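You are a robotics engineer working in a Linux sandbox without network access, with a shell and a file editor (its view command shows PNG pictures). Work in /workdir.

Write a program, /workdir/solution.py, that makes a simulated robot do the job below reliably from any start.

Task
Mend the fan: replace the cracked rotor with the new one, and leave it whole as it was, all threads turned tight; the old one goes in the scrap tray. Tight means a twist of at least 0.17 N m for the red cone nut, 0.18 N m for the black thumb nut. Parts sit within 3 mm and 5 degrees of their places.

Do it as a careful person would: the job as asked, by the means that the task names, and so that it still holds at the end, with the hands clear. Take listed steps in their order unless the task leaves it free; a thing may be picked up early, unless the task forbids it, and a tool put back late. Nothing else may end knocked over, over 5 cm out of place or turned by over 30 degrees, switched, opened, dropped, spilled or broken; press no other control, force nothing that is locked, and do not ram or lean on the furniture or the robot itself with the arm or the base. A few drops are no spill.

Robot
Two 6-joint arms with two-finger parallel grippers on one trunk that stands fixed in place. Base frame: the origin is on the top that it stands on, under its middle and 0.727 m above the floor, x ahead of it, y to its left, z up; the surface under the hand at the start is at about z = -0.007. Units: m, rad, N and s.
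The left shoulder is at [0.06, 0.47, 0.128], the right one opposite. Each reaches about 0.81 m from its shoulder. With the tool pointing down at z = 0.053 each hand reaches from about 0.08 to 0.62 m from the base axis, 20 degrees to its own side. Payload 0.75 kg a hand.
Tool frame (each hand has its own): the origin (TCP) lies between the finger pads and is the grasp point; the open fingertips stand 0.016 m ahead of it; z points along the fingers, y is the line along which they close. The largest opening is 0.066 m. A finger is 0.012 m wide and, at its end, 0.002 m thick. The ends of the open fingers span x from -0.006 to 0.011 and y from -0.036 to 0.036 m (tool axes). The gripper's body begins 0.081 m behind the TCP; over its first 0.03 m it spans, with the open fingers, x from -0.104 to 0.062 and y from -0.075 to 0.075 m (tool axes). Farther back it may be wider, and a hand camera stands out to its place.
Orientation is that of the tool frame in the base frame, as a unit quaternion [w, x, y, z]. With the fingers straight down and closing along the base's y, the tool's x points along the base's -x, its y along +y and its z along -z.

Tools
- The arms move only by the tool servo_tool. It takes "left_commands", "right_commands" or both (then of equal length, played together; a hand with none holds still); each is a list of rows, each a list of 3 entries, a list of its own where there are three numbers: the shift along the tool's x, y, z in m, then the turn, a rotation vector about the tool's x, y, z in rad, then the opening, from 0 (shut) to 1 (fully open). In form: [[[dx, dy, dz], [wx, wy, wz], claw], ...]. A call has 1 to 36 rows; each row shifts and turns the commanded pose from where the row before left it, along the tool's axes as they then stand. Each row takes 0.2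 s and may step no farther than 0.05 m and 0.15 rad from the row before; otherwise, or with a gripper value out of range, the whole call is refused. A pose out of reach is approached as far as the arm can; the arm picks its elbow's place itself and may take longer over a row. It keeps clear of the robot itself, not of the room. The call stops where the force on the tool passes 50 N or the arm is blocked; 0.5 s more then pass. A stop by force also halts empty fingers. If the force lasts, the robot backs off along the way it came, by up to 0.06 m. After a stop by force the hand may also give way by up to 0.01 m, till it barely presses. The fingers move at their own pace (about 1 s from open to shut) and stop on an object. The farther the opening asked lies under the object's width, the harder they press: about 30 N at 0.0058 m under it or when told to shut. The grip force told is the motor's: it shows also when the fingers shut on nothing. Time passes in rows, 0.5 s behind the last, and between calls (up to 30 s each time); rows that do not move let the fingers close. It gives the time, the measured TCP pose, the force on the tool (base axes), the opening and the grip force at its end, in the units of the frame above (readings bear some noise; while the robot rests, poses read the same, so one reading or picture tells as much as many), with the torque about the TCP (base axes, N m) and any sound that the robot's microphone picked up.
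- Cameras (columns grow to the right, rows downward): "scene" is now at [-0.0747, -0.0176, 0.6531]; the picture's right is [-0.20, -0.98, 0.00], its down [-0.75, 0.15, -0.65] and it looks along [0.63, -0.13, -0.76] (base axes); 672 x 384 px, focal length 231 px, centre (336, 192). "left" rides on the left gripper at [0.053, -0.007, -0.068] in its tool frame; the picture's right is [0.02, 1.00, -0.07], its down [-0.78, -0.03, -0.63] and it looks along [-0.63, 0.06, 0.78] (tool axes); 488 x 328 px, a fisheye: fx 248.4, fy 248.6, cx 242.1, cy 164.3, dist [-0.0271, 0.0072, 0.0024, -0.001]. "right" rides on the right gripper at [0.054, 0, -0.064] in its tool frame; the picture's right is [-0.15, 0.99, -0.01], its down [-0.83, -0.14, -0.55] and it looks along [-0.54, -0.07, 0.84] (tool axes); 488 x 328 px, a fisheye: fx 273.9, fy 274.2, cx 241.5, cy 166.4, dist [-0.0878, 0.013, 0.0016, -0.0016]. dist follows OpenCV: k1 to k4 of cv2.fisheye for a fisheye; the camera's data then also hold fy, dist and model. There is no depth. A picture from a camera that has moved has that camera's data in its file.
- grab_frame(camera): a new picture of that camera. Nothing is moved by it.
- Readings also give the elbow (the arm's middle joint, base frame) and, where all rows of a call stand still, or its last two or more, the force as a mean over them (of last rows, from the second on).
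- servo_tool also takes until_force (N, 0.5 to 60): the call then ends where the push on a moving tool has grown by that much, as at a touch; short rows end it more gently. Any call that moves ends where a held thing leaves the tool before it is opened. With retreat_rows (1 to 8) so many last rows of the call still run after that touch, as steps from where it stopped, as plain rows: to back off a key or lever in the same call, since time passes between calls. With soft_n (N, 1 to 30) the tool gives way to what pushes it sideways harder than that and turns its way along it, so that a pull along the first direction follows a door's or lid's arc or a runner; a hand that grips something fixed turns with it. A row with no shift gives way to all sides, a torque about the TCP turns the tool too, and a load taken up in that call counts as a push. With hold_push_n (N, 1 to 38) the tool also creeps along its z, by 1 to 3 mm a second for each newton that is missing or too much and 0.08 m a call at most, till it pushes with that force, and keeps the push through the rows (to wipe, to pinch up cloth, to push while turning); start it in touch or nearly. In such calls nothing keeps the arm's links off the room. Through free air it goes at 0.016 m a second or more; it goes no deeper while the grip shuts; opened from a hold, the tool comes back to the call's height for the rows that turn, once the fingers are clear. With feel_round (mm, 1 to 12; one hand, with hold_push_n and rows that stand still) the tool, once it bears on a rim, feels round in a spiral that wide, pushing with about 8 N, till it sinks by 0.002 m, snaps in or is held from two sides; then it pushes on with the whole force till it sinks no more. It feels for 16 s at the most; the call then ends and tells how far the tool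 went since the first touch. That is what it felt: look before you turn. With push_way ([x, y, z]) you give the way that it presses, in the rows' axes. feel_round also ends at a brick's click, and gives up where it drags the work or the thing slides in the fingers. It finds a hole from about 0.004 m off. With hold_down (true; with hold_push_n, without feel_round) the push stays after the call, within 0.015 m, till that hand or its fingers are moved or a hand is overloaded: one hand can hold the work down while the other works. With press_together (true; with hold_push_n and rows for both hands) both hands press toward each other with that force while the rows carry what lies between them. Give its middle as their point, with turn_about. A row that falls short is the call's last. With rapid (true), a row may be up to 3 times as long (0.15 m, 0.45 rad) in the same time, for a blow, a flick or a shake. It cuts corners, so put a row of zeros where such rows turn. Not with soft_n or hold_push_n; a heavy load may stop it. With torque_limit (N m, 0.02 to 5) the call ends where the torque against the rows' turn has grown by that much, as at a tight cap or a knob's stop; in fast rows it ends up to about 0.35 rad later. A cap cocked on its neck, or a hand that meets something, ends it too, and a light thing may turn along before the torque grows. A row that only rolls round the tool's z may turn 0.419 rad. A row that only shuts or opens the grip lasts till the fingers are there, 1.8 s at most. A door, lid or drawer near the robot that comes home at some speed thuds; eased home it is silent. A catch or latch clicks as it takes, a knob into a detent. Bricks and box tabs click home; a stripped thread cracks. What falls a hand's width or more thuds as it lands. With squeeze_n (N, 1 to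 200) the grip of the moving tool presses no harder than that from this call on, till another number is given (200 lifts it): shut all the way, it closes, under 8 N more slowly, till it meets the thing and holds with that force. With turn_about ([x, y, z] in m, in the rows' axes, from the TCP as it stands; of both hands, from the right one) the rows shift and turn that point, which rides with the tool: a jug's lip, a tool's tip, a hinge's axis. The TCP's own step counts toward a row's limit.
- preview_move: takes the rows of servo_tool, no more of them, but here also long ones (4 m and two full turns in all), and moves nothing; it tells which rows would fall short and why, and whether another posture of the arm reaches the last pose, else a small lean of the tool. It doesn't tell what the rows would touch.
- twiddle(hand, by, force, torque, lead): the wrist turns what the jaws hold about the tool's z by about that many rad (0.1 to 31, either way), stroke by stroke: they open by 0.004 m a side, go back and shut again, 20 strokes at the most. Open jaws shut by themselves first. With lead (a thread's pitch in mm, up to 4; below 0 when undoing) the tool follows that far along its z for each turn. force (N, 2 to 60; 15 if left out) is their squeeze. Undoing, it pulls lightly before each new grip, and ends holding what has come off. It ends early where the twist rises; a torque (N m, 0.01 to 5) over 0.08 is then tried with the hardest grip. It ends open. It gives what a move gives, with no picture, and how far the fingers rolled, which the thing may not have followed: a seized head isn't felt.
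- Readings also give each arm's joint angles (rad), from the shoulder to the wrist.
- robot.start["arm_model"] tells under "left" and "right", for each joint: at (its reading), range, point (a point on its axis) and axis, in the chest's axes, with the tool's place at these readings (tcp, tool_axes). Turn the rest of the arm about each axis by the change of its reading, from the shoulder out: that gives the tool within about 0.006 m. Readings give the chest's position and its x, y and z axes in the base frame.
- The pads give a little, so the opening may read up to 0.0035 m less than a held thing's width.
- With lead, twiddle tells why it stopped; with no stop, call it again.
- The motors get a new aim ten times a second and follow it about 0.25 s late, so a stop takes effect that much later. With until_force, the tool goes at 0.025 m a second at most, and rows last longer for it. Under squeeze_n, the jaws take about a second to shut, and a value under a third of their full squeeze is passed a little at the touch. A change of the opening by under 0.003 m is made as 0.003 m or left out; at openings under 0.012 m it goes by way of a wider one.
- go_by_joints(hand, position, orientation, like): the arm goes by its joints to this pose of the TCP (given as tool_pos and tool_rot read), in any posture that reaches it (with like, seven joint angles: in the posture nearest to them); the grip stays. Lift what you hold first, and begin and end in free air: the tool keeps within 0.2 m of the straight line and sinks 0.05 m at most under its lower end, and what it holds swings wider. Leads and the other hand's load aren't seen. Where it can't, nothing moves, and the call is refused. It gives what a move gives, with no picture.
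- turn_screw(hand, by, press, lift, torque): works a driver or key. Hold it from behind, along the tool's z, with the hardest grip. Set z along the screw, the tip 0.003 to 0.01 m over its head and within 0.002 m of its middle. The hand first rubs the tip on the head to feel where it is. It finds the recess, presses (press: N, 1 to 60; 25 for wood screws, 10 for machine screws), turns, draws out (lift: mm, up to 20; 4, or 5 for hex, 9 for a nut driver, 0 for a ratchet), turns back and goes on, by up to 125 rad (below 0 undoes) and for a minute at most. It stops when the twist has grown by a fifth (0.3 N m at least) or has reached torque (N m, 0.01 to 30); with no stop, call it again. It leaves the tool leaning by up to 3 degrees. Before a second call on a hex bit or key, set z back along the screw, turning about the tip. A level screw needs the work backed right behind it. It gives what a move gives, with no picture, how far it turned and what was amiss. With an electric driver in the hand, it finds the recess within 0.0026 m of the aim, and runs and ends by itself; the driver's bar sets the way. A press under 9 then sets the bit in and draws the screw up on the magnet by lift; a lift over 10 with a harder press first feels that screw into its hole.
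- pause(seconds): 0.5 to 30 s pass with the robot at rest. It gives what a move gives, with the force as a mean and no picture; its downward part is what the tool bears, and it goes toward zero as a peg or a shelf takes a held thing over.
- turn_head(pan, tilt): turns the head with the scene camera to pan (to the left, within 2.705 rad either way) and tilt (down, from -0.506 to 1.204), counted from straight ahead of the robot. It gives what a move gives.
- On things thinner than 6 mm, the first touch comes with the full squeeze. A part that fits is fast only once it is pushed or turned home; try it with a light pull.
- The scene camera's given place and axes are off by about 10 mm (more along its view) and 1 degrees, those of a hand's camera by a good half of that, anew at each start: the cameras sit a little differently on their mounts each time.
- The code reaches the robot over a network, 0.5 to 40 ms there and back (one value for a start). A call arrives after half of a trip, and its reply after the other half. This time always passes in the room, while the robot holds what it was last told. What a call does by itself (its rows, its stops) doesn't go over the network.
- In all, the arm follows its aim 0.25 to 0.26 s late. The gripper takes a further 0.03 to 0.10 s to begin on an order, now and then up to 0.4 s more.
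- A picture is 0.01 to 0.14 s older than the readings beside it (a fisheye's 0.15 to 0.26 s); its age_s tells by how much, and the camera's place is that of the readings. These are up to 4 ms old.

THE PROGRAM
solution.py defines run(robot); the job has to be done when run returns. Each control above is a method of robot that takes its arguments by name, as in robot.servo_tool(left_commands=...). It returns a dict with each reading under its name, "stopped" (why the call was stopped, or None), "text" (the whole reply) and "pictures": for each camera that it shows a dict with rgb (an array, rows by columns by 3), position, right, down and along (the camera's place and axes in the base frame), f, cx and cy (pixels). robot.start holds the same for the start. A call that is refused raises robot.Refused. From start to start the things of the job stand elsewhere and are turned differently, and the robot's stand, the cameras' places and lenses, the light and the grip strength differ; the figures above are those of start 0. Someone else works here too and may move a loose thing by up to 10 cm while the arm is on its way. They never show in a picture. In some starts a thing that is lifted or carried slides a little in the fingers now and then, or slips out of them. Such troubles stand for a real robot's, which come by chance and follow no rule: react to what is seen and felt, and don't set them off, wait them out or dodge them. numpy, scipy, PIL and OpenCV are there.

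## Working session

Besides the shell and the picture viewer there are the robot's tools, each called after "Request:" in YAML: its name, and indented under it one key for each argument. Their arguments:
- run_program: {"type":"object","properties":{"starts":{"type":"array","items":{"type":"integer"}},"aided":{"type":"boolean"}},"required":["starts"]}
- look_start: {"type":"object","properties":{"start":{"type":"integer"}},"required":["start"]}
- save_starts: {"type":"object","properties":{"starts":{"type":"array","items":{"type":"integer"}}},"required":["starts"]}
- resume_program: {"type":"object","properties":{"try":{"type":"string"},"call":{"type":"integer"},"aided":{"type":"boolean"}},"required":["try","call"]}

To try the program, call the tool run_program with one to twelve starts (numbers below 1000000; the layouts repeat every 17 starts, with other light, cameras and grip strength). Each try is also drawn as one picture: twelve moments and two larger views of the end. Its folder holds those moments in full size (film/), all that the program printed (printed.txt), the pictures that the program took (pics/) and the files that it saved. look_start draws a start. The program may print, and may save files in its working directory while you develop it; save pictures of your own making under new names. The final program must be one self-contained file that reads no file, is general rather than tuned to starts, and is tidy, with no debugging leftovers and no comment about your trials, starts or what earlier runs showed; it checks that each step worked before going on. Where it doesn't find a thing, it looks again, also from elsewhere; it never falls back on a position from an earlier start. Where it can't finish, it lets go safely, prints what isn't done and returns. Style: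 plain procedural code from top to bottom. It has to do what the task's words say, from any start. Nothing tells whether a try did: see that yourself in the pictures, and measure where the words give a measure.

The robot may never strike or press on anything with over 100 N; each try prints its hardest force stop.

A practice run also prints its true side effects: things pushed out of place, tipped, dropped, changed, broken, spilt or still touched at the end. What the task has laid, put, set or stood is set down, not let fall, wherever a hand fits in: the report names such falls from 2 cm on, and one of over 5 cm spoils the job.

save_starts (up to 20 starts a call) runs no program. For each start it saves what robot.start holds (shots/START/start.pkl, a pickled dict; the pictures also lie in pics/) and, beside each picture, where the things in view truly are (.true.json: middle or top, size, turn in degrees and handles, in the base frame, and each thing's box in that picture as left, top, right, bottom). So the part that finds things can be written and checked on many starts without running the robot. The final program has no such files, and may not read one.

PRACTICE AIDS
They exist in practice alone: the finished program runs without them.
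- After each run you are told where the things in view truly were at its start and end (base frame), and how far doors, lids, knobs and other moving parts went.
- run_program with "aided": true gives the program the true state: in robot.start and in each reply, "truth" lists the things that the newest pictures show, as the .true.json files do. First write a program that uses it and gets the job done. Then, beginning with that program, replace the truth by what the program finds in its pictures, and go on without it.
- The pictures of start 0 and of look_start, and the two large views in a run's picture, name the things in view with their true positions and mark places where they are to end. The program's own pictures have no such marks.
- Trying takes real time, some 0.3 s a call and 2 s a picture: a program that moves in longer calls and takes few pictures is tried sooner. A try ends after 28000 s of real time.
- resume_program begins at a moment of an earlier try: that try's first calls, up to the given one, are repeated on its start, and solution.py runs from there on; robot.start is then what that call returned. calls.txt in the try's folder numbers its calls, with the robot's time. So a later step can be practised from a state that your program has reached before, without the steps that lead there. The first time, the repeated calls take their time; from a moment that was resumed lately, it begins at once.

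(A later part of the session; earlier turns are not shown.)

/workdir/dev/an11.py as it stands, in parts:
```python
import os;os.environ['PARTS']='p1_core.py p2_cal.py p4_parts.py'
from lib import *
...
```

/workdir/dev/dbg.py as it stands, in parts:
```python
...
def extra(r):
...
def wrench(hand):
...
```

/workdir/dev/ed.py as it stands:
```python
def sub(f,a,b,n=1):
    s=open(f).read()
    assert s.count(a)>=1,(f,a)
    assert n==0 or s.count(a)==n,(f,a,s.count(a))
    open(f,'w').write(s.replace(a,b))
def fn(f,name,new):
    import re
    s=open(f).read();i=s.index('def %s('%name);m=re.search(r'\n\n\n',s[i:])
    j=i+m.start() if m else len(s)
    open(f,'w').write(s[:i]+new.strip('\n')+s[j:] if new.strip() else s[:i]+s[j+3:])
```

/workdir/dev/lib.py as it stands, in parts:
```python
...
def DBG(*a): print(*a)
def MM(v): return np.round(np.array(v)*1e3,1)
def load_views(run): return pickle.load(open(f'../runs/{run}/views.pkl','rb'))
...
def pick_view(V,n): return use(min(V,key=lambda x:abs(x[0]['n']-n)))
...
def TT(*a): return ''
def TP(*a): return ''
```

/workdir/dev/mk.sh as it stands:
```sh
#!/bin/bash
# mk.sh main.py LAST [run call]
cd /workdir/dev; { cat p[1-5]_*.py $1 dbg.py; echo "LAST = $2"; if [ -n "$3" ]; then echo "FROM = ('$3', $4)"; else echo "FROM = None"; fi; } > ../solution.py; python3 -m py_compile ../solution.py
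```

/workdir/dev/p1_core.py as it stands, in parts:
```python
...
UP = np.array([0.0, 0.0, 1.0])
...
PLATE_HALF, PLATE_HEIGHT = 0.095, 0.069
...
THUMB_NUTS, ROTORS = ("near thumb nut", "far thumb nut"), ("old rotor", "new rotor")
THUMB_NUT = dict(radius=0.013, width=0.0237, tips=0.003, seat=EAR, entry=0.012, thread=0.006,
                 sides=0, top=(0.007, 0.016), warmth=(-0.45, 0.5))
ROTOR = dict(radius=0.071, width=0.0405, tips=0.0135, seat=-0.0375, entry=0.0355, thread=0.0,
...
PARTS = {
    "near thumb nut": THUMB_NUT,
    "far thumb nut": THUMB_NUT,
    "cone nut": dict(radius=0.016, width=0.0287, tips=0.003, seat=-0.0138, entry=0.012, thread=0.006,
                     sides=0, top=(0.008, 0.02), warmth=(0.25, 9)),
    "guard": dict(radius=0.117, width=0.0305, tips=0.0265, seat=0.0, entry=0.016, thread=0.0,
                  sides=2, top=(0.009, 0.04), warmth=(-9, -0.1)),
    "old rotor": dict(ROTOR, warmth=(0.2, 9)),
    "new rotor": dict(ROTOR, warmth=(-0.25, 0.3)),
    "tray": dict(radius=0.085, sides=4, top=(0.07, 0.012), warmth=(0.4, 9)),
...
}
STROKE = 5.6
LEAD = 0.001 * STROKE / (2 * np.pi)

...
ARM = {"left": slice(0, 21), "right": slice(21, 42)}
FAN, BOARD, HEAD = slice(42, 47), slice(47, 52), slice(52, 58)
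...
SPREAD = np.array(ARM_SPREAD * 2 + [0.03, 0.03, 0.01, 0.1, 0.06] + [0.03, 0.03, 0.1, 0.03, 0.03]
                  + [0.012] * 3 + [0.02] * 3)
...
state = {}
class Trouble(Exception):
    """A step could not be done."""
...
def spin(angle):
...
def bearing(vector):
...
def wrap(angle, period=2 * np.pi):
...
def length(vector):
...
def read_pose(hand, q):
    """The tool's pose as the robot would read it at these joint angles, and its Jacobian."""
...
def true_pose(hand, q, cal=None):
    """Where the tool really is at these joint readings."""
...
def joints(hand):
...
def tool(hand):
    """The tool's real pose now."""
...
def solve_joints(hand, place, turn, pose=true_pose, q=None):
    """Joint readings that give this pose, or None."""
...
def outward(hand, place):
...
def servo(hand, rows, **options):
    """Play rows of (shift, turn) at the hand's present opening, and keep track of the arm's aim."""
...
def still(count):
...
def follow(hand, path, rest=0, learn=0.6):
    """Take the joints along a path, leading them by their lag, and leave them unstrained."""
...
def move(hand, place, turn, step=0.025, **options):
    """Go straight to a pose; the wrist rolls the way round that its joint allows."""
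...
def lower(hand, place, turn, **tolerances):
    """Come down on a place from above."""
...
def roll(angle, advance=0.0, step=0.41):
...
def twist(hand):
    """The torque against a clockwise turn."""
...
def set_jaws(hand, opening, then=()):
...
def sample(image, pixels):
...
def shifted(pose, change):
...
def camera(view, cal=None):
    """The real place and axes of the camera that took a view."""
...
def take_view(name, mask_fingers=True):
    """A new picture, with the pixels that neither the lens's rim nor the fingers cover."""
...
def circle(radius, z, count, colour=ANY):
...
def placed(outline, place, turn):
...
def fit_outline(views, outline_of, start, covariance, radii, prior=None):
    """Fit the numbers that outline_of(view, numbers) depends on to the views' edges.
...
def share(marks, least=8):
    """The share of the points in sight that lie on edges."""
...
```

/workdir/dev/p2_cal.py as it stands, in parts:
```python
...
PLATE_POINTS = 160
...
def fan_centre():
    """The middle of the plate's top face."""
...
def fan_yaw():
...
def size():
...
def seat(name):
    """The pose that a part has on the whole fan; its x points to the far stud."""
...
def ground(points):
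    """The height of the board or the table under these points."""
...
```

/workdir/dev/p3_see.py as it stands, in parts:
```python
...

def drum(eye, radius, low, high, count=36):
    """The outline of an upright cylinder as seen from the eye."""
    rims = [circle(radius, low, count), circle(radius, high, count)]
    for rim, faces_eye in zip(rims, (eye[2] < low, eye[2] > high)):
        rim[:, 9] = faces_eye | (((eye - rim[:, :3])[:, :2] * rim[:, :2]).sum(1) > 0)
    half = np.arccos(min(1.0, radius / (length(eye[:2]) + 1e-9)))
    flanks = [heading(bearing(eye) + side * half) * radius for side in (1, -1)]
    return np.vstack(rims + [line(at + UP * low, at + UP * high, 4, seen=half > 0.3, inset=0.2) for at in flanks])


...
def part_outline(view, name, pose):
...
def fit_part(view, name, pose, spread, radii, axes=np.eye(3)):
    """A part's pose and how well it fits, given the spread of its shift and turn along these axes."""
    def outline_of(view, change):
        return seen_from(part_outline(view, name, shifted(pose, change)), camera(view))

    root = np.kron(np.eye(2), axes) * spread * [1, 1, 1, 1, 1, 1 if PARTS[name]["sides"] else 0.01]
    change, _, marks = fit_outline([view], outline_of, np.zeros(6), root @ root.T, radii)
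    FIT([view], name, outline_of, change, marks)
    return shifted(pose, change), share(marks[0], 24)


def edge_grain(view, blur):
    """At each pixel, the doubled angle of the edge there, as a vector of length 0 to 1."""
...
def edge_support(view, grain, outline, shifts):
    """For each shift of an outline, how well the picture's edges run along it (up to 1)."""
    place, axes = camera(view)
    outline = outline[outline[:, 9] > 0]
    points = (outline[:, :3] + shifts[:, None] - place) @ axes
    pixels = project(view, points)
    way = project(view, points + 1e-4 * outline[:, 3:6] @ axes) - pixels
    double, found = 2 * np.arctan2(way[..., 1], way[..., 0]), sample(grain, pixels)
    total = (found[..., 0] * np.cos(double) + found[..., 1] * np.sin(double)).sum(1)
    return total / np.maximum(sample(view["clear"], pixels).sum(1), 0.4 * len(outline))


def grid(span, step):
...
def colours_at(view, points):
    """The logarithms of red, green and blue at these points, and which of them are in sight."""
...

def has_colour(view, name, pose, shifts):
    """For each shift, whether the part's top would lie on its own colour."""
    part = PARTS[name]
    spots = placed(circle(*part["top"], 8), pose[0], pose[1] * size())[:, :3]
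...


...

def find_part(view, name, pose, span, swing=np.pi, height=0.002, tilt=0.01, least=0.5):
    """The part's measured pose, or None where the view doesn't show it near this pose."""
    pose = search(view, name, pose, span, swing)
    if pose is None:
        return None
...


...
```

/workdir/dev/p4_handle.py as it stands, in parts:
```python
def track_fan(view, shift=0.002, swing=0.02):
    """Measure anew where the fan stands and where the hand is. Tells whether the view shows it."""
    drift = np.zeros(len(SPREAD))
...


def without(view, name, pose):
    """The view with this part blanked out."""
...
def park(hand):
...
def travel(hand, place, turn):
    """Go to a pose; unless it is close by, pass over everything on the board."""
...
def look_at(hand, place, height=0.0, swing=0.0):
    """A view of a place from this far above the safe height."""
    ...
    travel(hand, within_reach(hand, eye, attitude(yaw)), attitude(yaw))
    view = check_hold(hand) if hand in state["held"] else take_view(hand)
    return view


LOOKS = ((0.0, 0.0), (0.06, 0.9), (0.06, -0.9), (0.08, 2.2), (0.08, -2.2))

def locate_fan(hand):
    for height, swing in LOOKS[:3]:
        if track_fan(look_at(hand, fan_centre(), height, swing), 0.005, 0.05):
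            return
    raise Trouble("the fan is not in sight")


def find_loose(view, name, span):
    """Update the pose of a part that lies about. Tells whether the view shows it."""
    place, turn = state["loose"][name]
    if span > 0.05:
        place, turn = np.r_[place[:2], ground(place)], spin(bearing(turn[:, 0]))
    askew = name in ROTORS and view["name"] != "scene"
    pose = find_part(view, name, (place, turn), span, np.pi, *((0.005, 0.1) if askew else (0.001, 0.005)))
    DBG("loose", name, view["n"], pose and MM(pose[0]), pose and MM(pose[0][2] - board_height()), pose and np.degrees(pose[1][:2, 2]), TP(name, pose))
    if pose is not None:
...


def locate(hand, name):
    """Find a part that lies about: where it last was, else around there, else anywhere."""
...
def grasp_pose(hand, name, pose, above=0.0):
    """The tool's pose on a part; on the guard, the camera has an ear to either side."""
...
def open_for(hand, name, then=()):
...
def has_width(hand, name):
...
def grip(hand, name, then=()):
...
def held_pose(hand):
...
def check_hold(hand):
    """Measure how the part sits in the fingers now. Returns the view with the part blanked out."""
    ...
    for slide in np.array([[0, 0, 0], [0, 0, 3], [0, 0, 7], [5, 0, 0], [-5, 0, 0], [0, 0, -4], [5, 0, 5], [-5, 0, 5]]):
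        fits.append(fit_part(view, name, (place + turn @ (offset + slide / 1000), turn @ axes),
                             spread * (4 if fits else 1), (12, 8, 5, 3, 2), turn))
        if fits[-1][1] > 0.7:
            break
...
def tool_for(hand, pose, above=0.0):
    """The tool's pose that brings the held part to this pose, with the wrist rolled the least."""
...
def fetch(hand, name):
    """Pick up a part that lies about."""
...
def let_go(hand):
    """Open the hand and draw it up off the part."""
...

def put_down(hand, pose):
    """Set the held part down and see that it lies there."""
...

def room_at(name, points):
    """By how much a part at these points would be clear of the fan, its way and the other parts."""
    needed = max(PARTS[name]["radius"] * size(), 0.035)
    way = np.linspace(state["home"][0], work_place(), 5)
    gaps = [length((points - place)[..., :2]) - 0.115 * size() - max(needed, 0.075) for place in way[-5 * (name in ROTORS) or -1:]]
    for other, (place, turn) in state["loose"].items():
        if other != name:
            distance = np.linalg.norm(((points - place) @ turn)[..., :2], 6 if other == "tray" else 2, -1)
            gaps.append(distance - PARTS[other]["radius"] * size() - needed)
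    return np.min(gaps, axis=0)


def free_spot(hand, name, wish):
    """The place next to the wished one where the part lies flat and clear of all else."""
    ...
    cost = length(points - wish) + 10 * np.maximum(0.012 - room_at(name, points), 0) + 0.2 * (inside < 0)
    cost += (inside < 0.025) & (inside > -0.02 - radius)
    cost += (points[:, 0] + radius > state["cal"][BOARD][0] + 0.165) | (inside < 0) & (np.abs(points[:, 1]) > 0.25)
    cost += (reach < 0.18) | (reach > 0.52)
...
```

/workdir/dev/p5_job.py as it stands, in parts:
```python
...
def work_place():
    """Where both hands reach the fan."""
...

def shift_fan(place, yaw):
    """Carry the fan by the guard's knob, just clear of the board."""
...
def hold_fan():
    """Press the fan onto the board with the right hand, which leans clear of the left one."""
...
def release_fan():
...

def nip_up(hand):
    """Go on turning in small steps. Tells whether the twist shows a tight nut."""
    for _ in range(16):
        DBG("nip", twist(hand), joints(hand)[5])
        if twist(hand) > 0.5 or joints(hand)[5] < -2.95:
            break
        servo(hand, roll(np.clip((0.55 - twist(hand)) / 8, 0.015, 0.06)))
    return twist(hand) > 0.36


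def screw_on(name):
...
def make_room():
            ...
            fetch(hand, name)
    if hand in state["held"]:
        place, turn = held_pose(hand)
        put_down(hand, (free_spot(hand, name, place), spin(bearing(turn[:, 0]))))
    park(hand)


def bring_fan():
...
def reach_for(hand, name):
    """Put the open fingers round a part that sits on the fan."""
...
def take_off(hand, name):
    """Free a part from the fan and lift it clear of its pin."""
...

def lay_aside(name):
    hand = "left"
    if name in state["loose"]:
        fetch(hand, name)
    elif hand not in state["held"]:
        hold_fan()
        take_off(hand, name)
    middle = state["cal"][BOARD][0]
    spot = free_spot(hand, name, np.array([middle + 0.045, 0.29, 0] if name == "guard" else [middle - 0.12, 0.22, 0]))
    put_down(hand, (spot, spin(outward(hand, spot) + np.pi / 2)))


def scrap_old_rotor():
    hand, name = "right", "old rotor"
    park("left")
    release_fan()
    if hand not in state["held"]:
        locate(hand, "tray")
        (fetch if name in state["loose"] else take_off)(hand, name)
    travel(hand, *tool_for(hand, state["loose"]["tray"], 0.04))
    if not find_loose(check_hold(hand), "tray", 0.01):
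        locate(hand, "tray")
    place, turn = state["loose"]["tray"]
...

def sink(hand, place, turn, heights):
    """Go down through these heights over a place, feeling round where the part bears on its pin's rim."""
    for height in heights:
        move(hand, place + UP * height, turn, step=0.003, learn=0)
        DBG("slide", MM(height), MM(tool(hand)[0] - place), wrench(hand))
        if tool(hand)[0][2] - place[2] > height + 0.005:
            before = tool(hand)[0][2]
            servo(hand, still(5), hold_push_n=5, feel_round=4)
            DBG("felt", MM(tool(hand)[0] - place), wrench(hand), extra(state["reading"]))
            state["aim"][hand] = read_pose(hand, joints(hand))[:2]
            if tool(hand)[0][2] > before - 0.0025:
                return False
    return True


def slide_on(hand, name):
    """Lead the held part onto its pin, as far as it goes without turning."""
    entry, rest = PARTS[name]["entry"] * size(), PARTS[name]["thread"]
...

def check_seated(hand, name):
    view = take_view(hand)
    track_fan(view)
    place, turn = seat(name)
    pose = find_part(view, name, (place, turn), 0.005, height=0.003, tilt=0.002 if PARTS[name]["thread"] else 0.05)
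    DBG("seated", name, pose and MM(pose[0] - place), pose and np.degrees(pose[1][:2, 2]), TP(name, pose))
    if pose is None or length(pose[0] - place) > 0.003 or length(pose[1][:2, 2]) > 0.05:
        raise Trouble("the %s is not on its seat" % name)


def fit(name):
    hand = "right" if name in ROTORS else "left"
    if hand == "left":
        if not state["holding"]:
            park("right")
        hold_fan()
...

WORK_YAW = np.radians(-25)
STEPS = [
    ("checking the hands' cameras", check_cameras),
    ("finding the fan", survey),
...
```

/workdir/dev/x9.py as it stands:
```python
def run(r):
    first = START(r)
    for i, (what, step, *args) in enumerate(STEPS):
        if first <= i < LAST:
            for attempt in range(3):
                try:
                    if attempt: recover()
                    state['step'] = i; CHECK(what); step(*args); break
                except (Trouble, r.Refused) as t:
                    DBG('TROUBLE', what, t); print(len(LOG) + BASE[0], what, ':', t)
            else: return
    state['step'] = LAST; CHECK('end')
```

```bash
cd /workdir/dev && grep -h " nip " ../runs/017_start[2456]/dbg.txt ../runs/016_start0/dbg.txt | awk '{printf "%s ", $4; if ($4>0.5) print ""}'; cp p?_*.py old/ ; python3 - <<'E'
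from ed import *
sub('p1_core.py','STROKE = 5.6\n','WORK_YAW = np.radians(-25)\nSTROKE = 5.6\n')
sub('p5_job.py','WORK_YAW = np.radians(-25)\n','')
sub('p1_core.py','warmth=(-0.45, 0.5)','warmth=(-0.5, 0.6)')
sub('p1_core.py','warmth=(-9, -0.1))','warmth=(-9, -0.03))')
sub('p1_core.py','warmth=(-0.25, 0.3)','warmth=(-0.3, 0.45)')
# ---- seeing
f='p3_see.py'
sub(f,'''    return shifted(pose, change), share(marks[0], 24)
''','''    ears = share(marks[0][:EAR_POINTS], 48) if name == "guard" else 1.0
    return shifted(pose, change), min(share(marks[0], 24), ears)
''')
sub(f,'''def drum(''','''EAR_POINTS = 72


def drum(''')
sub(f,'''    return total / np.maximum(sample(view["clear"], pixels).sum(1), 0.4 * len(outline))
''','''    hidden = len(outline) - sample(view["clear"], pixels).sum(1)
    return (total + 0.08 * hidden) / (len(outline) - 0.6 * hidden)
''')
fn(f,'search','''
def likely_shifts(view, name, pose, shifts):
    """Those shifts that put a part where nothing else is, and its top on its own colour."""
    if name in state["loose"]:
        shifts[:, 2] = ground(pose[0] + shifts) - pose[0][2]
        shifts = shifts[length((pose[0] + shifts - fan_centre())[:, :2]) > 0.09]
    part = PARTS[name]
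    spots = placed(circle(*part["top"], 8), pose[0], pose[1] * size())[:, :3]
    colours, seen = colours_at(view, spots + shifts[:, None])
    warmth, green = colours[..., 0] - colours[..., 2], colours[..., 1] - colours[..., [0, 2]].max(-1)
    fits = (warmth > part["warmth"][0]) & (warmth < part["warmth"][1]) & (green < 0.08)
    return shifts[(fits & seen).sum(1) > 0.55 * seen.sum(1)]


def search(view, name, pose, span, swing=np.pi):
    """The pose near this one where the picture looks most like the part, or None."""
    pixel = length(pose[0] - camera(view)[0]) / view["f"]
    step = max(0.001, 1.5 * pixel, span / 60)
    shifts, best = grid(span, step), (0.3, None)
    if span > 0.05:
        shifts, best = likely_shifts(view, name, pose, shifts), (0.38, None)
    grain = edge_grain(view, max(1.2, 0.55 * step / pixel))
    sides, turn_step = PARTS[name]["sides"], 1.5 * step / 0.1
    count = int(min(swing, np.pi / sides) / turn_step) + 1 if sides else 0
    for yaw in np.arange(-count, count + 1) * turn_step if len(shifts) else ():
        turn = pose[1] @ spin(yaw)
        support = edge_support(view, grain, part_outline(view, name, (pose[0], turn))[::2], shifts)
        if support.max() > best[0]:
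            best = support.max(), (pose[0] + shifts[support.argmax()], turn)
    DBG("search", name, len(shifts), best[0], best[1] and MM(best[1][0] - pose[0]))
    return best[1]
''')
fn(f,'has_colour','')
# ---- handling
f='p4_handle.py'
fn(f,'track_fan','''
def track_fan(view, shift=0.002, swing=0.02, start=None):
    """Measure anew where the fan stands and where the hand is. Tells whether the view shows it there."""
    cal, drift = state["cal"].copy(), np.zeros(len(SPREAD))
    drift[FAN], drift[ARM[view["name"]]][9:12] = (shift, shift, 0.0, swing, 0.0), 0.0005
    if start is not None:
        cal[FAN][[0, 1, 3]] = *start[0][:2], bearing(start[1][:, 0])
    cal, covariance, marks = fit_outline([view], bench_outline, cal, state["covariance"] + np.diag(drift ** 2),
                                         (12, 8, 5, 3, 2))
    sides = [share(side) for side in marks[0][:PLATE_POINTS].reshape(4, -1)]
    DBG("track", view["n"], start is not None, np.round(sides, 2), share(marks[0][:PLATE_POINTS], 20), np.nansum(marks[0][:PLATE_POINTS]), share(marks[0][PLATE_POINTS:]), MM(cal[FAN] - state["cal"][FAN]), MM(true_pose(view["name"], view["joints"], cal)[0] - true_pose(view["name"], view["joints"])[0]), TT("exhaust fan frame"))
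    both_ways = min(max(sides[::2]), max(sides[1::2])) > 0.55
    if share(marks[0][:PLATE_POINTS], 20) < 0.55 or (shift > 0.002 and not both_ways):
        return False
    state["cal"], state["covariance"] = cal, covariance
    return True
''')
fn(f,'locate_fan','''
def locate_fan(hand):
    for height, swing in LOOKS[:3]:
        view = look_at(hand, fan_centre(), height, swing)
        if track_fan(view, 0.005, 0.05):
            return
        pose = search(view, "fan", (fan_centre() - UP * PLATE_HEIGHT * size(), spin(fan_yaw())), 0.11, 0.6)
        if pose is not None and track_fan(view, 0.01, 0.1, pose):
            return
    raise Trouble("the fan is not in sight")
''')
sub(f,'''    view = check_hold(hand) if hand in state["held"] else take_view(hand)
    return view
''','''    return check_hold(hand) if hand in state["held"] else take_view(hand)
''')
sub(f,'''        fits.append(fit_part(view, name, (place + turn @ (offset + slide / 1000), turn @ axes),
                             spread * (4 if fits else 1), (12, 8, 5, 3, 2), turn))
''','''        pose = place + turn @ (offset + slide / 1000), turn @ axes
        if fits:
            pose = search(view, name, pose, 0.002, 0.5) or pose
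        fits.append(fit_part(view, name, pose, spread * (4 if fits else 1), (12, 8, 5, 3, 2), turn))
''')
fn(f,'put_down','''
def rest_on(hand, pose):
    """Bring the held part down till it rests in this pose."""
    travel(hand, *tool_for(hand, pose, 0.03))
    check_hold(hand)
    lower(hand, *tool_for(hand, pose, 0.003), within=0.002)
    move(hand, *tool_for(hand, pose, -0.003), step=0.004, learn=0)
    DBG("down", MM(held_pose(hand)[0] - pose[0]), wrench(hand))


def put_down(hand, pose):
    """Set the held part down and see that it lies there."""
    rest_on(hand, pose)
    hold = state["held"][hand]
    name = hold[0]
    state["loose"][name] = held_pose(hand)
    let_go(hand)
    if find_loose(take_view(hand), name, 0.02):
        return
    set_jaws(hand, 0.0)
    if has_width(hand, name):
        state["held"][hand] = hold
        del state["loose"][name]
        raise Trouble("the %s clings to a finger" % name)
    open_for(hand, name)
    locate(hand, name)
''')
fn(f,'room_at','''
def room_at(name, points):
    """By how much a part at these points would be clear of the fan and the other parts."""
    needed = max(PARTS[name]["radius"] * size(), 0.035)
    gaps = [length((points - place)[..., :2]) - 0.115 * size() - max(needed, 0.075)
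            for place in np.linspace(fan_centre(), work_place(), 5)]
    for other, (place, turn) in state["loose"].items():
        if other != name:
            distance = np.linalg.norm(((points - place) @ turn)[..., :2], 6 if other == "tray" else 2, -1)
            gaps.append(distance - PARTS[other]["radius"] * size() - needed)
    return np.min(gaps, axis=0)
''')
sub(f,'''    cost += (inside < 0.025) & (inside > -0.02 - radius)
''','''    cost += (inside < max(0.025, 0.5 * radius)) & (inside > -0.02 - radius)
''')
# ---- job
f='p5_job.py'
fn(f,'shift_fan','''
def walk_fan(shift, swing):
    """The fan is too heavy to lift: ease it by the guard's knob, and twist it to and fro as it slides."""
    hand = "left"
    travel(hand, *grasp_pose(hand, "guard", seat("guard"), 0.03))
    if not track_fan(take_view(hand)):
        return
    at, axes = grasp_pose(hand, "guard", seat("guard"))
    lower(hand, at, axes, within=0.001, height=0.0012)
    grip(hand, "guard")
    count = int(length(shift) / 0.006 + abs(swing) / 0.3) + 1
    path = [joints(hand)]
    for i, part in enumerate(np.minimum(np.arange(count + 5) / count, 1.0)):
        twisted = spin(swing * part + 0.2 * (-1) ** i * (0 < i < count + 4)) @ axes
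        path.append(solve_joints(hand, at + shift * part + UP * 0.008, twisted, q=path[-1]))
        if path[-1] is None:
            raise Trouble("the fan's way is out of reach")
    try:
        for k in range(1, len(path), 4):
            follow(hand, path[k:k + 4], learn=0)
            DBG("walk", k, MM(tool(hand)[0] - true_pose(hand, path[k:k + 4][-1])[0]), wrench(hand))
        move(hand, at + shift, twisted, step=0.004, learn=0)
        DBG("set", MM(tool(hand)[0] - at - shift), wrench(hand))
    finally:
        now, now_axes = tool(hand)
        state["cal"][FAN][[0, 1, 3]] += *(now - at)[:2], bearing((now_axes @ axes.T)[:, 0])
    open_for(hand, "guard")


def shift_fan(place, yaw):
    release_fan()
    open_for("left", "guard")
    for within in (0.008, 0.008, 0.012, 0.016, 0.025):
        locate_fan("left")
        shift, swing = (place - fan_centre()) * [1, 1, 0], wrap(yaw - fan_yaw())
        DBG("fan off", MM(shift), MM(swing))
        if length(shift) < within and abs(swing) < 8 * within:
            return
        walk_fan(shift, swing)
    raise Trouble("the fan doesn't get to its place")
''')
fn(f,'lay_aside','''
def lay_aside(name):
    """Take a part off and set it on the board; the cone nut, which is needed first, stays in the hand."""
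    hand = "left"
    if name in state["loose"]:
        fetch(hand, name)
    elif hand not in state["held"]:
        hold_fan()
        take_off(hand, name)
    spot = free_spot(hand, name, np.array([state["cal"][BOARD][0], 0.0, 0.0]) + ASIDE[name])
    (rest_on if name == "cone nut" else put_down)(hand, (spot, spin(outward(hand, spot) + np.pi / 2)))
''')
sub('p1_core.py','WORK_YAW =','''ASIDE = {"near thumb nut": (-0.12, 0.17, 0), "far thumb nut": (-0.12, 0.23, 0),
         "guard": (0.045, 0.28, 0), "cone nut": (-0.1, 0.37, 0)}
WORK_YAW =''')
sub(f,'''    hand, name = "right", "old rotor"
    park("left")
''','''    hand, name = "right", "old rotor"
''')
fn(f,'sink','''
def sink(hand, place, turn, heights):
    """Go down through these heights over a place, feeling round where the part bears on its pin's rim."""
    for height in heights:
        if tool(hand)[0][2] - place[2] < height + 0.001:
            continue
        move(hand, place + UP * height, turn, step=0.003, learn=0)
        DBG("slide", MM(height), MM(tool(hand)[0] - place), wrench(hand))
        before = tool(hand)[0][2]
        if before - place[2] > height + 0.005:
            servo(hand, still(5), hold_push_n=5, feel_round=4)
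            DBG("felt", MM(tool(hand)[0] - place), wrench(hand), extra(state["reading"]))
            state["aim"][hand] = read_pose(hand, joints(hand))[:2]
            if tool(hand)[0][2] > before - 0.0025:
                return False
    return True
''')
fn(f,'check_seated','''
def check_seated(hand, name):
    for above in (0.0, 0.03):
        if above:
            move(hand, tool(hand)[0] + UP * above, tool(hand)[1], rest=1)
        view = take_view(hand)
        track_fan(view)
        place, turn = seat(name)
        pose = find_part(view, name, (place, turn), 0.005, height=0.003, tilt=0.002 if PARTS[name]["thread"] else 0.05)
        DBG("seated", name, pose and MM(pose[0] - place), pose and np.degrees(pose[1][:2, 2]), pose and np.degrees(wrap(bearing(turn.T @ pose[1][:, 0]), np.pi)), TP(name, pose))
        if pose is not None and length(pose[0] - place) < 0.003 and length(pose[1][:2, 2]) < 0.05:
            if name != "guard" or abs(pose[1][:, 0] @ turn[:, 1]) < 0.03:
                return
    raise Trouble("the %s is not on its seat" % name)
''')
sub(f,'''    if hand in state["held"]:
        slide_on(hand, name)
    else:
        reach_for(hand, name)
    state["held"].pop(hand, None)
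''','''    elif hand not in state["held"]:
        take_off(hand, name)
    slide_on(hand, name)
    del state["held"][hand]
''')
E
cat > t_re.py <<'E'
# replay of all loose / seated / nut sightings with the present code
from lib import *
import lib,re
LG=[];lib.DBG=lambda *a:LG.append(a)
for run in sys.argv[2:]:
    V=load_views(run);T=open(f'../runs/{run}/dbg.txt').read();seen=set();out=[]
    for m in re.finditer(r'\[(\d+) \S+ (loose|seated|nut) ([a-z ]+) ',T):
        n,kind,name=int(m[1]),m[2],m[3]
        if (n,name) in seen or not re.search(sys.argv[1],kind+' '+name): continue
        seen.add((n,name));v=pick_view(V,n);LG.clear()
        if kind=='loose':
            if name not in state['loose']: continue
            old=state['loose'][name];r=[]
            for span in (0.02,0.13):
                state['loose'][name]=old;LG.clear();ok=find_loose(v,name,span);r.append('%d %.2f/%s%s'%(ok,LG[0][3],LG[1][-1] if LG[1][0]=='fit' else '-',' d%d'%(1e3*length(state['loose'][name][0]-old[0])) if length(state['loose'][name][0]-old[0])>0.004 else ''))
            out.append(f'{n} {name[:5]} '+' '.join(r))
        elif kind=='seated':
            track_fan(v);LG.clear();p=find_part(v,name,seat(name),0.005,height=0.003,tilt=0.002 if PARTS[name]["thread"] else 0.05)
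            out.append(f'{n} S {name[:5]} {LG[0][3]:.2f}/{LG[-1][-1]} {p and MM(p[0]-seat(name)[0])}'+(' yaw %.3f'%(p[1][:,0]@seat(name)[1][:,1]) if p and name=='guard' else ''))
    print(run,' | '.join(out))
E
for r in 017_start1 017_start4 017_start5 017_start8; do python3 t_re.py 'loose|seated g' $r > /tmp/$r.txt & done; wait; cat /tmp/017_start[458].txt; cut -c1-1800 /tmp/017_start1.txt; nproc
```

```text
-0.22 0.22 0.24 0.38 0.42 0.45 0.51 
-0.39 0.53 
-0.33 0.39 0.41 0.47 0.48 0.42 0.45 0.52 
-0.21 0.31 0.59 
-0.22 0.27 0.26 0.31 0.34 0.34 0.36 0.33 0.34 0.37 0.42 0.39 0.35 0.49 0.4 0.44 -0.24 0.32 0.31 0.39 0.38 0.42 0.39 0.4 0.47 0.45 0.53 
-0.2 0.28 0.26 0.25 0.27 0.91 
-0.33 0.39 0.42 0.42 0.46 0.43 0.48 0.53 
-0.22 0.32 0.34 0.36 0.41 0.47 0.45 0.49 0.46 0.51 
-0.17 0.19 0.63 
-0.24 0.3 0.32 0.29 0.31 0.4 0.36 0.4 0.4 0.43 0.45 0.46 0.49 0.52 
-0.26 0.37 0.38 0.35 0.44 0.47 0.47 0.44 0.41 0.41 0.41 0.37 0.36 0.36 0.37 0.36 -0.27 0.36 0.37 0.37 0.37 0.39 0.37 0.42 0.42 0.45 0.38 0.4 0.39 0.45 0.3 0.51 
-0.23 0.45 -0.39 0.47 -0.3 0.42 017_start4 47 new r 1 0.81/0.89 1 0.82/0.89 | 50 new r 1 0.81/0.85 1 0.79/0.86 | 53 new r 1 0.84/0.91 1 0.81/0.91 | 68 new r 1 0.81/0.9 1 0.79/0.89 | 147 near  1 0.55/0.88 0 0.68/0.45 | 208 far t 1 0.60/0.8 1 0.66/0.8 d61 | 227 guard 0 0.61/0.68 0 0.57/0.72 | 280 cone  1 0.78/0.93 1 0.78/0.93 | 287 tray 1 0.73/1.0 1 0.73/1.0 d7 | 302 tray 1 0.53/0.62 d18 1 0.59/0.71 d46 | 310 old r 1 0.70/0.83 1 0.71/0.82 | 313 tray 1 0.75/1.0 1 0.74/1.0 | 316 new r 1 0.84/0.88 1 0.82/0.88 | 319 new r 1 0.82/0.93 1 0.76/0.94 | 356 cone  1 0.92/0.86 1 0.93/0.89 | 359 cone  1 0.76/0.87 1 0.81/0.9 | 429 guard 1 0.67/0.59 d5 1 0.63/0.67 | 432 guard 0 0.65/0.71 0 0.60/0.68 | 453 S guard 0.65/0.75 [ 1.2 -1.  -0.1] yaw -0.159 | 456 far t 1 0.74/0.85 1 0.74/0.85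 | 459 far t 1 0.58/0.88 1 0.66/0.88 | 529 near  1 0.67/0.87 1 0.64/0.87 | 532 near  1 0.62/0.86 1 0.62/0.88
017_start5 47 new r 1 0.85/0.92 d12 1 0.84/0.92 d12 | 131 near  1 0.46/0.71 1 0.51/0.68 | 194 far t 1 0.53/0.77 1 0.63/0.72 d61 | 214 guard 1 0.76/0.71 1 0.78/0.7 | 266 cone  1 0.68/0.88 1 0.74/0.88 | 273 tray 1 0.74/1.0 d21 1 0.74/0.73 d19 | 291 tray 1 0.47/0.63 d20 1 0.54/0.69 d22 | 299 old r 1 0.55/0.84 d7 1 0.54/0.83 d7 | 302 tray 1 0.78/0.73 d4 1 0.78/0.76 d6 | 305 new r 1 0.84/0.87 1 0.80/0.87 | 308 new r 1 0.81/0.9 1 0.79/0.9 | 341 cone  1 0.86/0.85 1 0.86/0.85 | 344 cone  1 0.71/0.93 1 0.78/0.92 | 406 guard 1 0.82/0.81 1 0.81/0.81 | 409 guard 1 0.77/0.72 1 0.76/0.71 | 427 S guard 0.57/0.72 [ 1.2 -0.1 -0.3] yaw 0.002 | 453 S guard 0.59/0.63 [ 1.  -0.4 -0. ] yaw -0.001 | 456 far t 1 0.64/0.8 1 0.65/0.8 | 459 far t 1 0.51/0.72 1 0.64/0.73 d61 | 521 near  1 0.51/0.8 1 0.51/0.82 | 524 near  1 0.46/0.71 1 0.50/0.71
017_start8 47 new r 1 0.62/0.87 d17 1 0.63/0.87 d17 | 50 new r 1 0.82/0.89 1 0.59/0.89 | 53 new r 1 0.82/0.89 1 0.39/0.9 | 56 new r 1 0.82/0.89 1 0.59/0.88 | 59 new r 1 0.82/0.9 1 0.40/0.9 | 62 new r 1 0.83/0.9 1 0.60/0.9 | 65 new r 1 0.81/0.87 1 0.39/0.87 | 68 new r 1 0.84/0.9 1 0.62/0.9 | 71 new r 1 0.85/0.89 1 0.41/0.89 | 78 new r 1 0.84/0.92 1 0.60/0.91 | 81 new r 1 0.84/0.9 1 0.61/0.9 | 84 new r 1 0.83/0.9 1 0.42/0.89 | 87 new r 1 0.82/0.9 1 0.59/0.88 | 90 new r 1 0.83/0.89 1 0.39/0.9 | 93 new r 1 0.83/0.89 1 0.60/0.89 | 96 new r 1 0.83/0.89 1 0.40/0.89 | 99 new r 1 0.84/0.9 1 0.61/0.9 | 102 new r 1 0.84/0.9 1 0.41/0.89 | 109 new r 1 0.83/0.87 1 0.61/0.86 | 112 new r 1 0.82/0.9 1 0.59/0.89 | 115 new r 1 0.81/0.84 0 0.38/0.38 | 118 new r 1 0.82/0.87 1 0.59/0.88 | 121 new r 1 0.83/0.87 1 0.39/0.88 | 124 new r 1 0.83/0.89 1 0.60/0.89 | 127 new r 1 0.85/0.91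 1 0.42/0.91 | 130 new r 1 0.84/0.88 1 0.60/0.87 | 133 new r 1 0.85/0.91 1 0.40/0.91
017_start1 47 new r 1 0.84/0.89 d14 1 0.84/0.89 d14 | 50 new r 1 0.82/0.86 1 0.81/0.87 | 53 new r 1 0.85/0.87 1 0.81/0.88 | 66 new r 1 0.84/0.86 1 0.84/0.86 | 146 near  1 0.55/0.82 1 0.63/0.78 | 201 far t 1 0.56/0.9 1 0.64/0.9 | 224 guard 1 0.76/0.81 1 0.78/0.83 | 281 cone  0 0.33/0.32 0 0.48/0.32 | 284 cone  0 0.31/0.28 0 0.38/- | 290 tray 1 0.80/1.0 d14 1 0.79/1.0 d14 | 305 tray 1 0.58/0.74 1 0.60/0.76 | 313 old r 1 0.58/0.8 1 0.61/0.8 | 316 tray 1 0.81/0.98 1 0.82/0.98 | 319 new r 1 0.85/0.91 1 0.84/0.91 | 322 new r 1 0.84/0.89 1 0.83/0.88 | 356 cone  0 0.30/- 0 0.38/- | 359 cone  0 0.30/- 0 0.38/- | 362 cone  0 0.30/- 0 0.38/- | 364 cone  0 0.30/- 0 0.38/- | 366 cone  0 0.30/- 0 0.38/- | 369 cone  0 0.30/- 0 0.39/0.32 | 372 cone  0 0.30/- 0 0.38/- | 374 cone  0 0.30/- 0 0.38/- | 376 cone  0 0.30/- 0 0.38/- | 379 cone  0 0.31/0.38 0 0.38/- | 382 cone  0 0.30/- 0 0.38/- | 384 cone  0 0.30/- 0 0.38/- | 386 cone  0 0.34/0.44 0 0.38/- | 388 cone  0 0.32/0.4 0 0.38/- | 391 cone  0 0.39/0.43 0 0.48/0.44 | 411 cone  0 0.65/0.43 0 0.63/0.39 | 413 cone  1 0.64/0.52 d5 0 0.63/0.44 | 416 cone  0 0.41/0.45 0 0.53/0.42 | 419 cone  0 0.64/0.39 0 0.64/0.4 | 421 cone  1 0.66/0.57 1 0.66/0.6 | 424 cone  0 0.43/0.46 0 0.51/0.42 | 427 cone  0 0.64/0.32 0 0.63/0.39 | 429 cone  0 0.64/0.42 0 0.63/0.38 | 431 cone  1 0.67/0.55 1 0.65/0.53 | 434 cone  0 0.43/0.41 0 0.53/0.39 | 437 cone  0 0.64/0.49 0 0.65/0.49 | 439 cone  0 0.67/0.42 0 0.67/0.43 | 441 cone  1 0.65/0.55 1 0.65/0.55 | 444 cone  0 0.42/0.44 0 0.56/0.38 | 464 cone  0 0.64/0.4 0 0.64/0.36 | 466 cone  0 0.66/0.46 0 0.66/0.42 | 469 cone  0 0.45/0.42 0 0.54/0.45 | 472 cone  0 0.64/0.46 0 0.66/0.43 | 474 cone  0 0.67/0.43 0 0.67/0.46 | 476 cone  1 0.66/0.59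 1 0.67/0.62 | 479 cone  0 0.46/0.44 0 0.55/0.42 | 482 cone  0 0.66/0.4 0 0.6
2
```

```bash
cd /workdir/dev && for r in 017_start4 017_start6 016_start0; do grep -hE " nip | stroke " ../runs/$r/dbg.txt | awk '{printf "%s%s%s ", $3=="stroke"?"S":"", $4, $3=="nip"?"@"substr($5,1,5):""}'; echo; done; grep -E " stroke " ../runs/017_start4/dbg.txt | sed -n '5,7p' | cut -c1-330
```

```text
S0.13 S0.08 S0.09 S0.08 S0.09 S0.08 S0.09 S-0.21 -0.21@2.234 0.31@2.201 0.59@2.175 S0.1 S0.06 S0.06 S0.08 S0.08 S0.08 S0.11 S-0.22 -0.22@2.34 0.27@2.3 0.26@2.269 0.31@2.231 0.34@2.203 0.34@2.176 0.36@2.154 0.33@2.133 0.34@2.105 0.37@2.079 0.42@2.053 0.39@2.037 0.35@2.019 0.49@1.995 0.4@1.979 0.44@1.963 S0.09 S0.06 S0.08 S0.08 S0.07 S0.08 S0.08 S-0.24 -0.24@2.403 0.32@2.375 0.31@2.342 0.39@2.313 0.38@2.292 0.42@2.274 0.39@2.26 0.4@2.244 0.47@2.222 0.45@2.208 0.53@2.194 
S0.03 S0.04 S0.05 S0.1 S0.1 S0.09 S0.18 S-0.17 -0.17@2.539 0.19@2.498 0.63@2.468 S0.1 S0.06 S0.07 S0.09 S0.08 S0.04 S0.18 S-0.24 -0.24@2.524 0.3@2.492 0.32@2.459 0.29@2.435 0.31@2.4 0.4@2.372 0.36@2.347 0.4@2.332 0.4@2.313 0.43@2.295 0.45@2.281 0.46@2.262 0.49@2.246 0.52@2.236 S0.07 S0.06 S0.09 S0.02 S0.08 S0.05 S0.07 S-0.26 -0.26@2.47 0.37@2.438 0.38@2.417 0.35@2.396 0.44@2.368 0.47@2.358 0.47@2.34 0.44@2.332 0.41@2.316 0.41@2.297 0.41@2.283 0.37@2.262 0.36@2.234 0.36@2.217 0.37@2.19 0.36@2.166 S-0.27 -0.27@2.751 0.36@2.724 0.37@2.697 0.37@2.676 0.37@2.653 0.39@2.635 0.37@2.615 0.42@2.592 0.42@2.571 0.45@2.566 0.38@2.541 0.4@2.524 0.39@2.505 0.45@2.489 0.3@2.466 0.51@2.438 
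S0.08 S0.12 S0.08 S0.1 S0.09 S0.08 S-0.23 -0.23@-0.1 0.45@-0.1 S0.09 S0.05 S0.1 S0.09 S0.09 S0.07 S-0.39 -0.39@-0.08 0.47@-0.08 S0.05 S0.07 S0.09 S0.07 S0.12 S0.07 S-0.3 -0.3@-0.06 0.42@-0.06 
[405 726s] stroke 0.09 -2.505 F[-0.3, 1.8, 2.0] T-0.09 
[410 741s] stroke 0.08 -2.517 F[0.7, -0.3, 0.2] T-0.08 
[415 755s] stroke 0.09 -2.522 F[-1.7, 3.5, 0.3] T-0.09 
```

```bash
cd /workdir/dev && python3 - <<'E'
from ed import *
f='p5_job.py'
fn(f,'nip_up','''
def nip_up(hand):
    """Go on turning in small steps. Tells whether the twist, less the wrist's friction, shows a tight nut."""
    twists = [0.0, 0.0, twist(hand)]
    while twists[-1] < 0.5 and len(twists) < 18 and joints(hand)[5] > -2.95:
        servo(hand, roll(np.clip((0.55 - twists[-1]) / 8, 0.015, 0.06)))
        twists.append(twist(hand))
    DBG("nip", twists, joints(hand)[5])
    return twists[-1] >= 0.5 or np.mean(twists[-3:]) - WRIST_FRICTION > TIGHT
''')
sub('p1_core.py','STROKE = 5.6\n','TIGHT, WRIST_FRICTION = 0.22, 0.1\nSTROKE = 5.6\n')
sub(f,'''    if not find_loose(check_hold(hand), "tray", 0.01):
''','''    if fit_part(check_hold(hand), "tray", state["loose"]["tray"], [0.001] * 3 + [0.005] * 3, (4, 3, 2))[1] < 0.5:
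''')
f='p4_handle.py'
sub(f,'''    askew = name in ROTORS and view["name"] != "scene"
    pose = find_part(view, name, (place, turn), span, np.pi, *((0.005, 0.1) if askew else (0.001, 0.005)))
''','''    askew = name in ROTORS + ("guard",) and view["name"] != "scene"
    pose = find_part(view, name, (place, turn), span, *((0.005, 0.1) if askew else (0.001, 0.005)), least=0.6)
''')
f='p3_see.py'
sub(f,'def find_part(view, name, pose, span, swing=np.pi, height','def find_part(view, name, pose, span, height')
sub(f,'    pose = search(view, name, pose, span, swing)\n','    pose = search(view, name, pose, span)\n')
E
cat > t_tr.py <<'E'
from lib import *
import lib,re
LG=[];lib.DBG=lambda *a:LG.append(a)
for run in ('017_start1','017_start2','017_start4','017_start5','017_start6','016_start0'):
    V=load_views(run);T=open(f'../runs/{run}/dbg.txt').read()
    n=int(re.search(r'\[(\d+) \S+ hold old',T)[1]);v=pick_view(V,n);v=without(v,'old rotor',held_pose('right'));p=state['loose']['tray']
    print(run,n,[round(fit_part(v,'tray',(p[0]+d,p[1]),[0.001]*3+[0.005]*3,(4,3,2))[1],2) for d in ([0,0,0],[.03,0,0],[0,.03,0],[-.05,.02,0],[0,-.06,0])])
E
python3 t_tr.py & python3 t_re.py 'loose guard' 017_start4 017_start5 017_start2; wait; python3 fits.py 017_start5 273 291 302
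```

```text
017_start1 305 [1.0, 0.29, 0.68, 0.0, 0.12]
017_start2 291 [0.71, 0.54, 0.29, 0.12, 0.12]
017_start4 302 [0.83, 0.58, 0.29, 0.08, 0.08]
017_start5 291 [0.88, 0.54, 0.21, 0.0, 0.0]
017_start6 323 [0.88, 0.54, 0.17, 0.12, 0.17]
016_start0 310 [0.93, 0.25, 0.28, 0.08, 0.04]
017_start4 227 guard 0 0.61/0.76 0 0.57/0.79 | 429 guard 1 0.67/0.86 1 0.63/0.86 | 432 guard 0 0.65/0.78 0 0.60/0.8
017_start5 214 guard 1 0.76/0.72 1 0.78/0.72 | 406 guard 1 0.82/0.83 1 0.81/0.83 | 409 guard 1 0.77/0.7 1 0.76/0.72
017_start2 217 guard 1 0.79/0.82 1 0.76/0.82 | 406 guard 1 0.84/0.85 1 0.80/0.86 | 409 guard 1 0.82/0.85 1 0.83/0.85
```

View /workdir/pics/a.png

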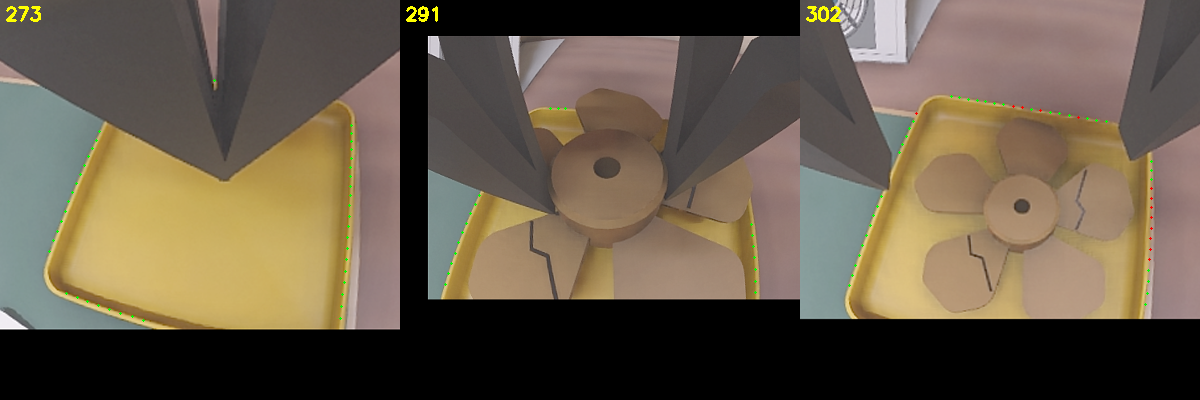

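```bash
cd /workdir/dev && python3 - <<'E'
from ed import *
f='p3_see.py'
sub(f,'def find_part(view, name, pose, span, height','def find_part(view, name, pose, span, swing=np.pi, height')
sub(f,'    pose = search(view, name, pose, span)\n','    pose = search(view, name, pose, span, swing)\n')
f='p4_handle.py'
sub(f,'''(place, turn), span, *((0.005''','''(place, turn), span, 25 * span, *((0.005''')
f='p5_job.py'
sub(f,'(4, 3, 2))[1] < 0.5:','(4, 3, 2))[1] < 0.7:')
sub(f,'''        locate(hand, "tray")
        (fetch''','''        open_for(hand, name)
        locate(hand, "tray")
        (fetch''')
E
{ echo; echo "STEPS = STEPS[:4] + STEPS[-2:]"; cat x9.py; } > x10.py; ./mk.sh x10.py 6
```

```text
(no output)
```

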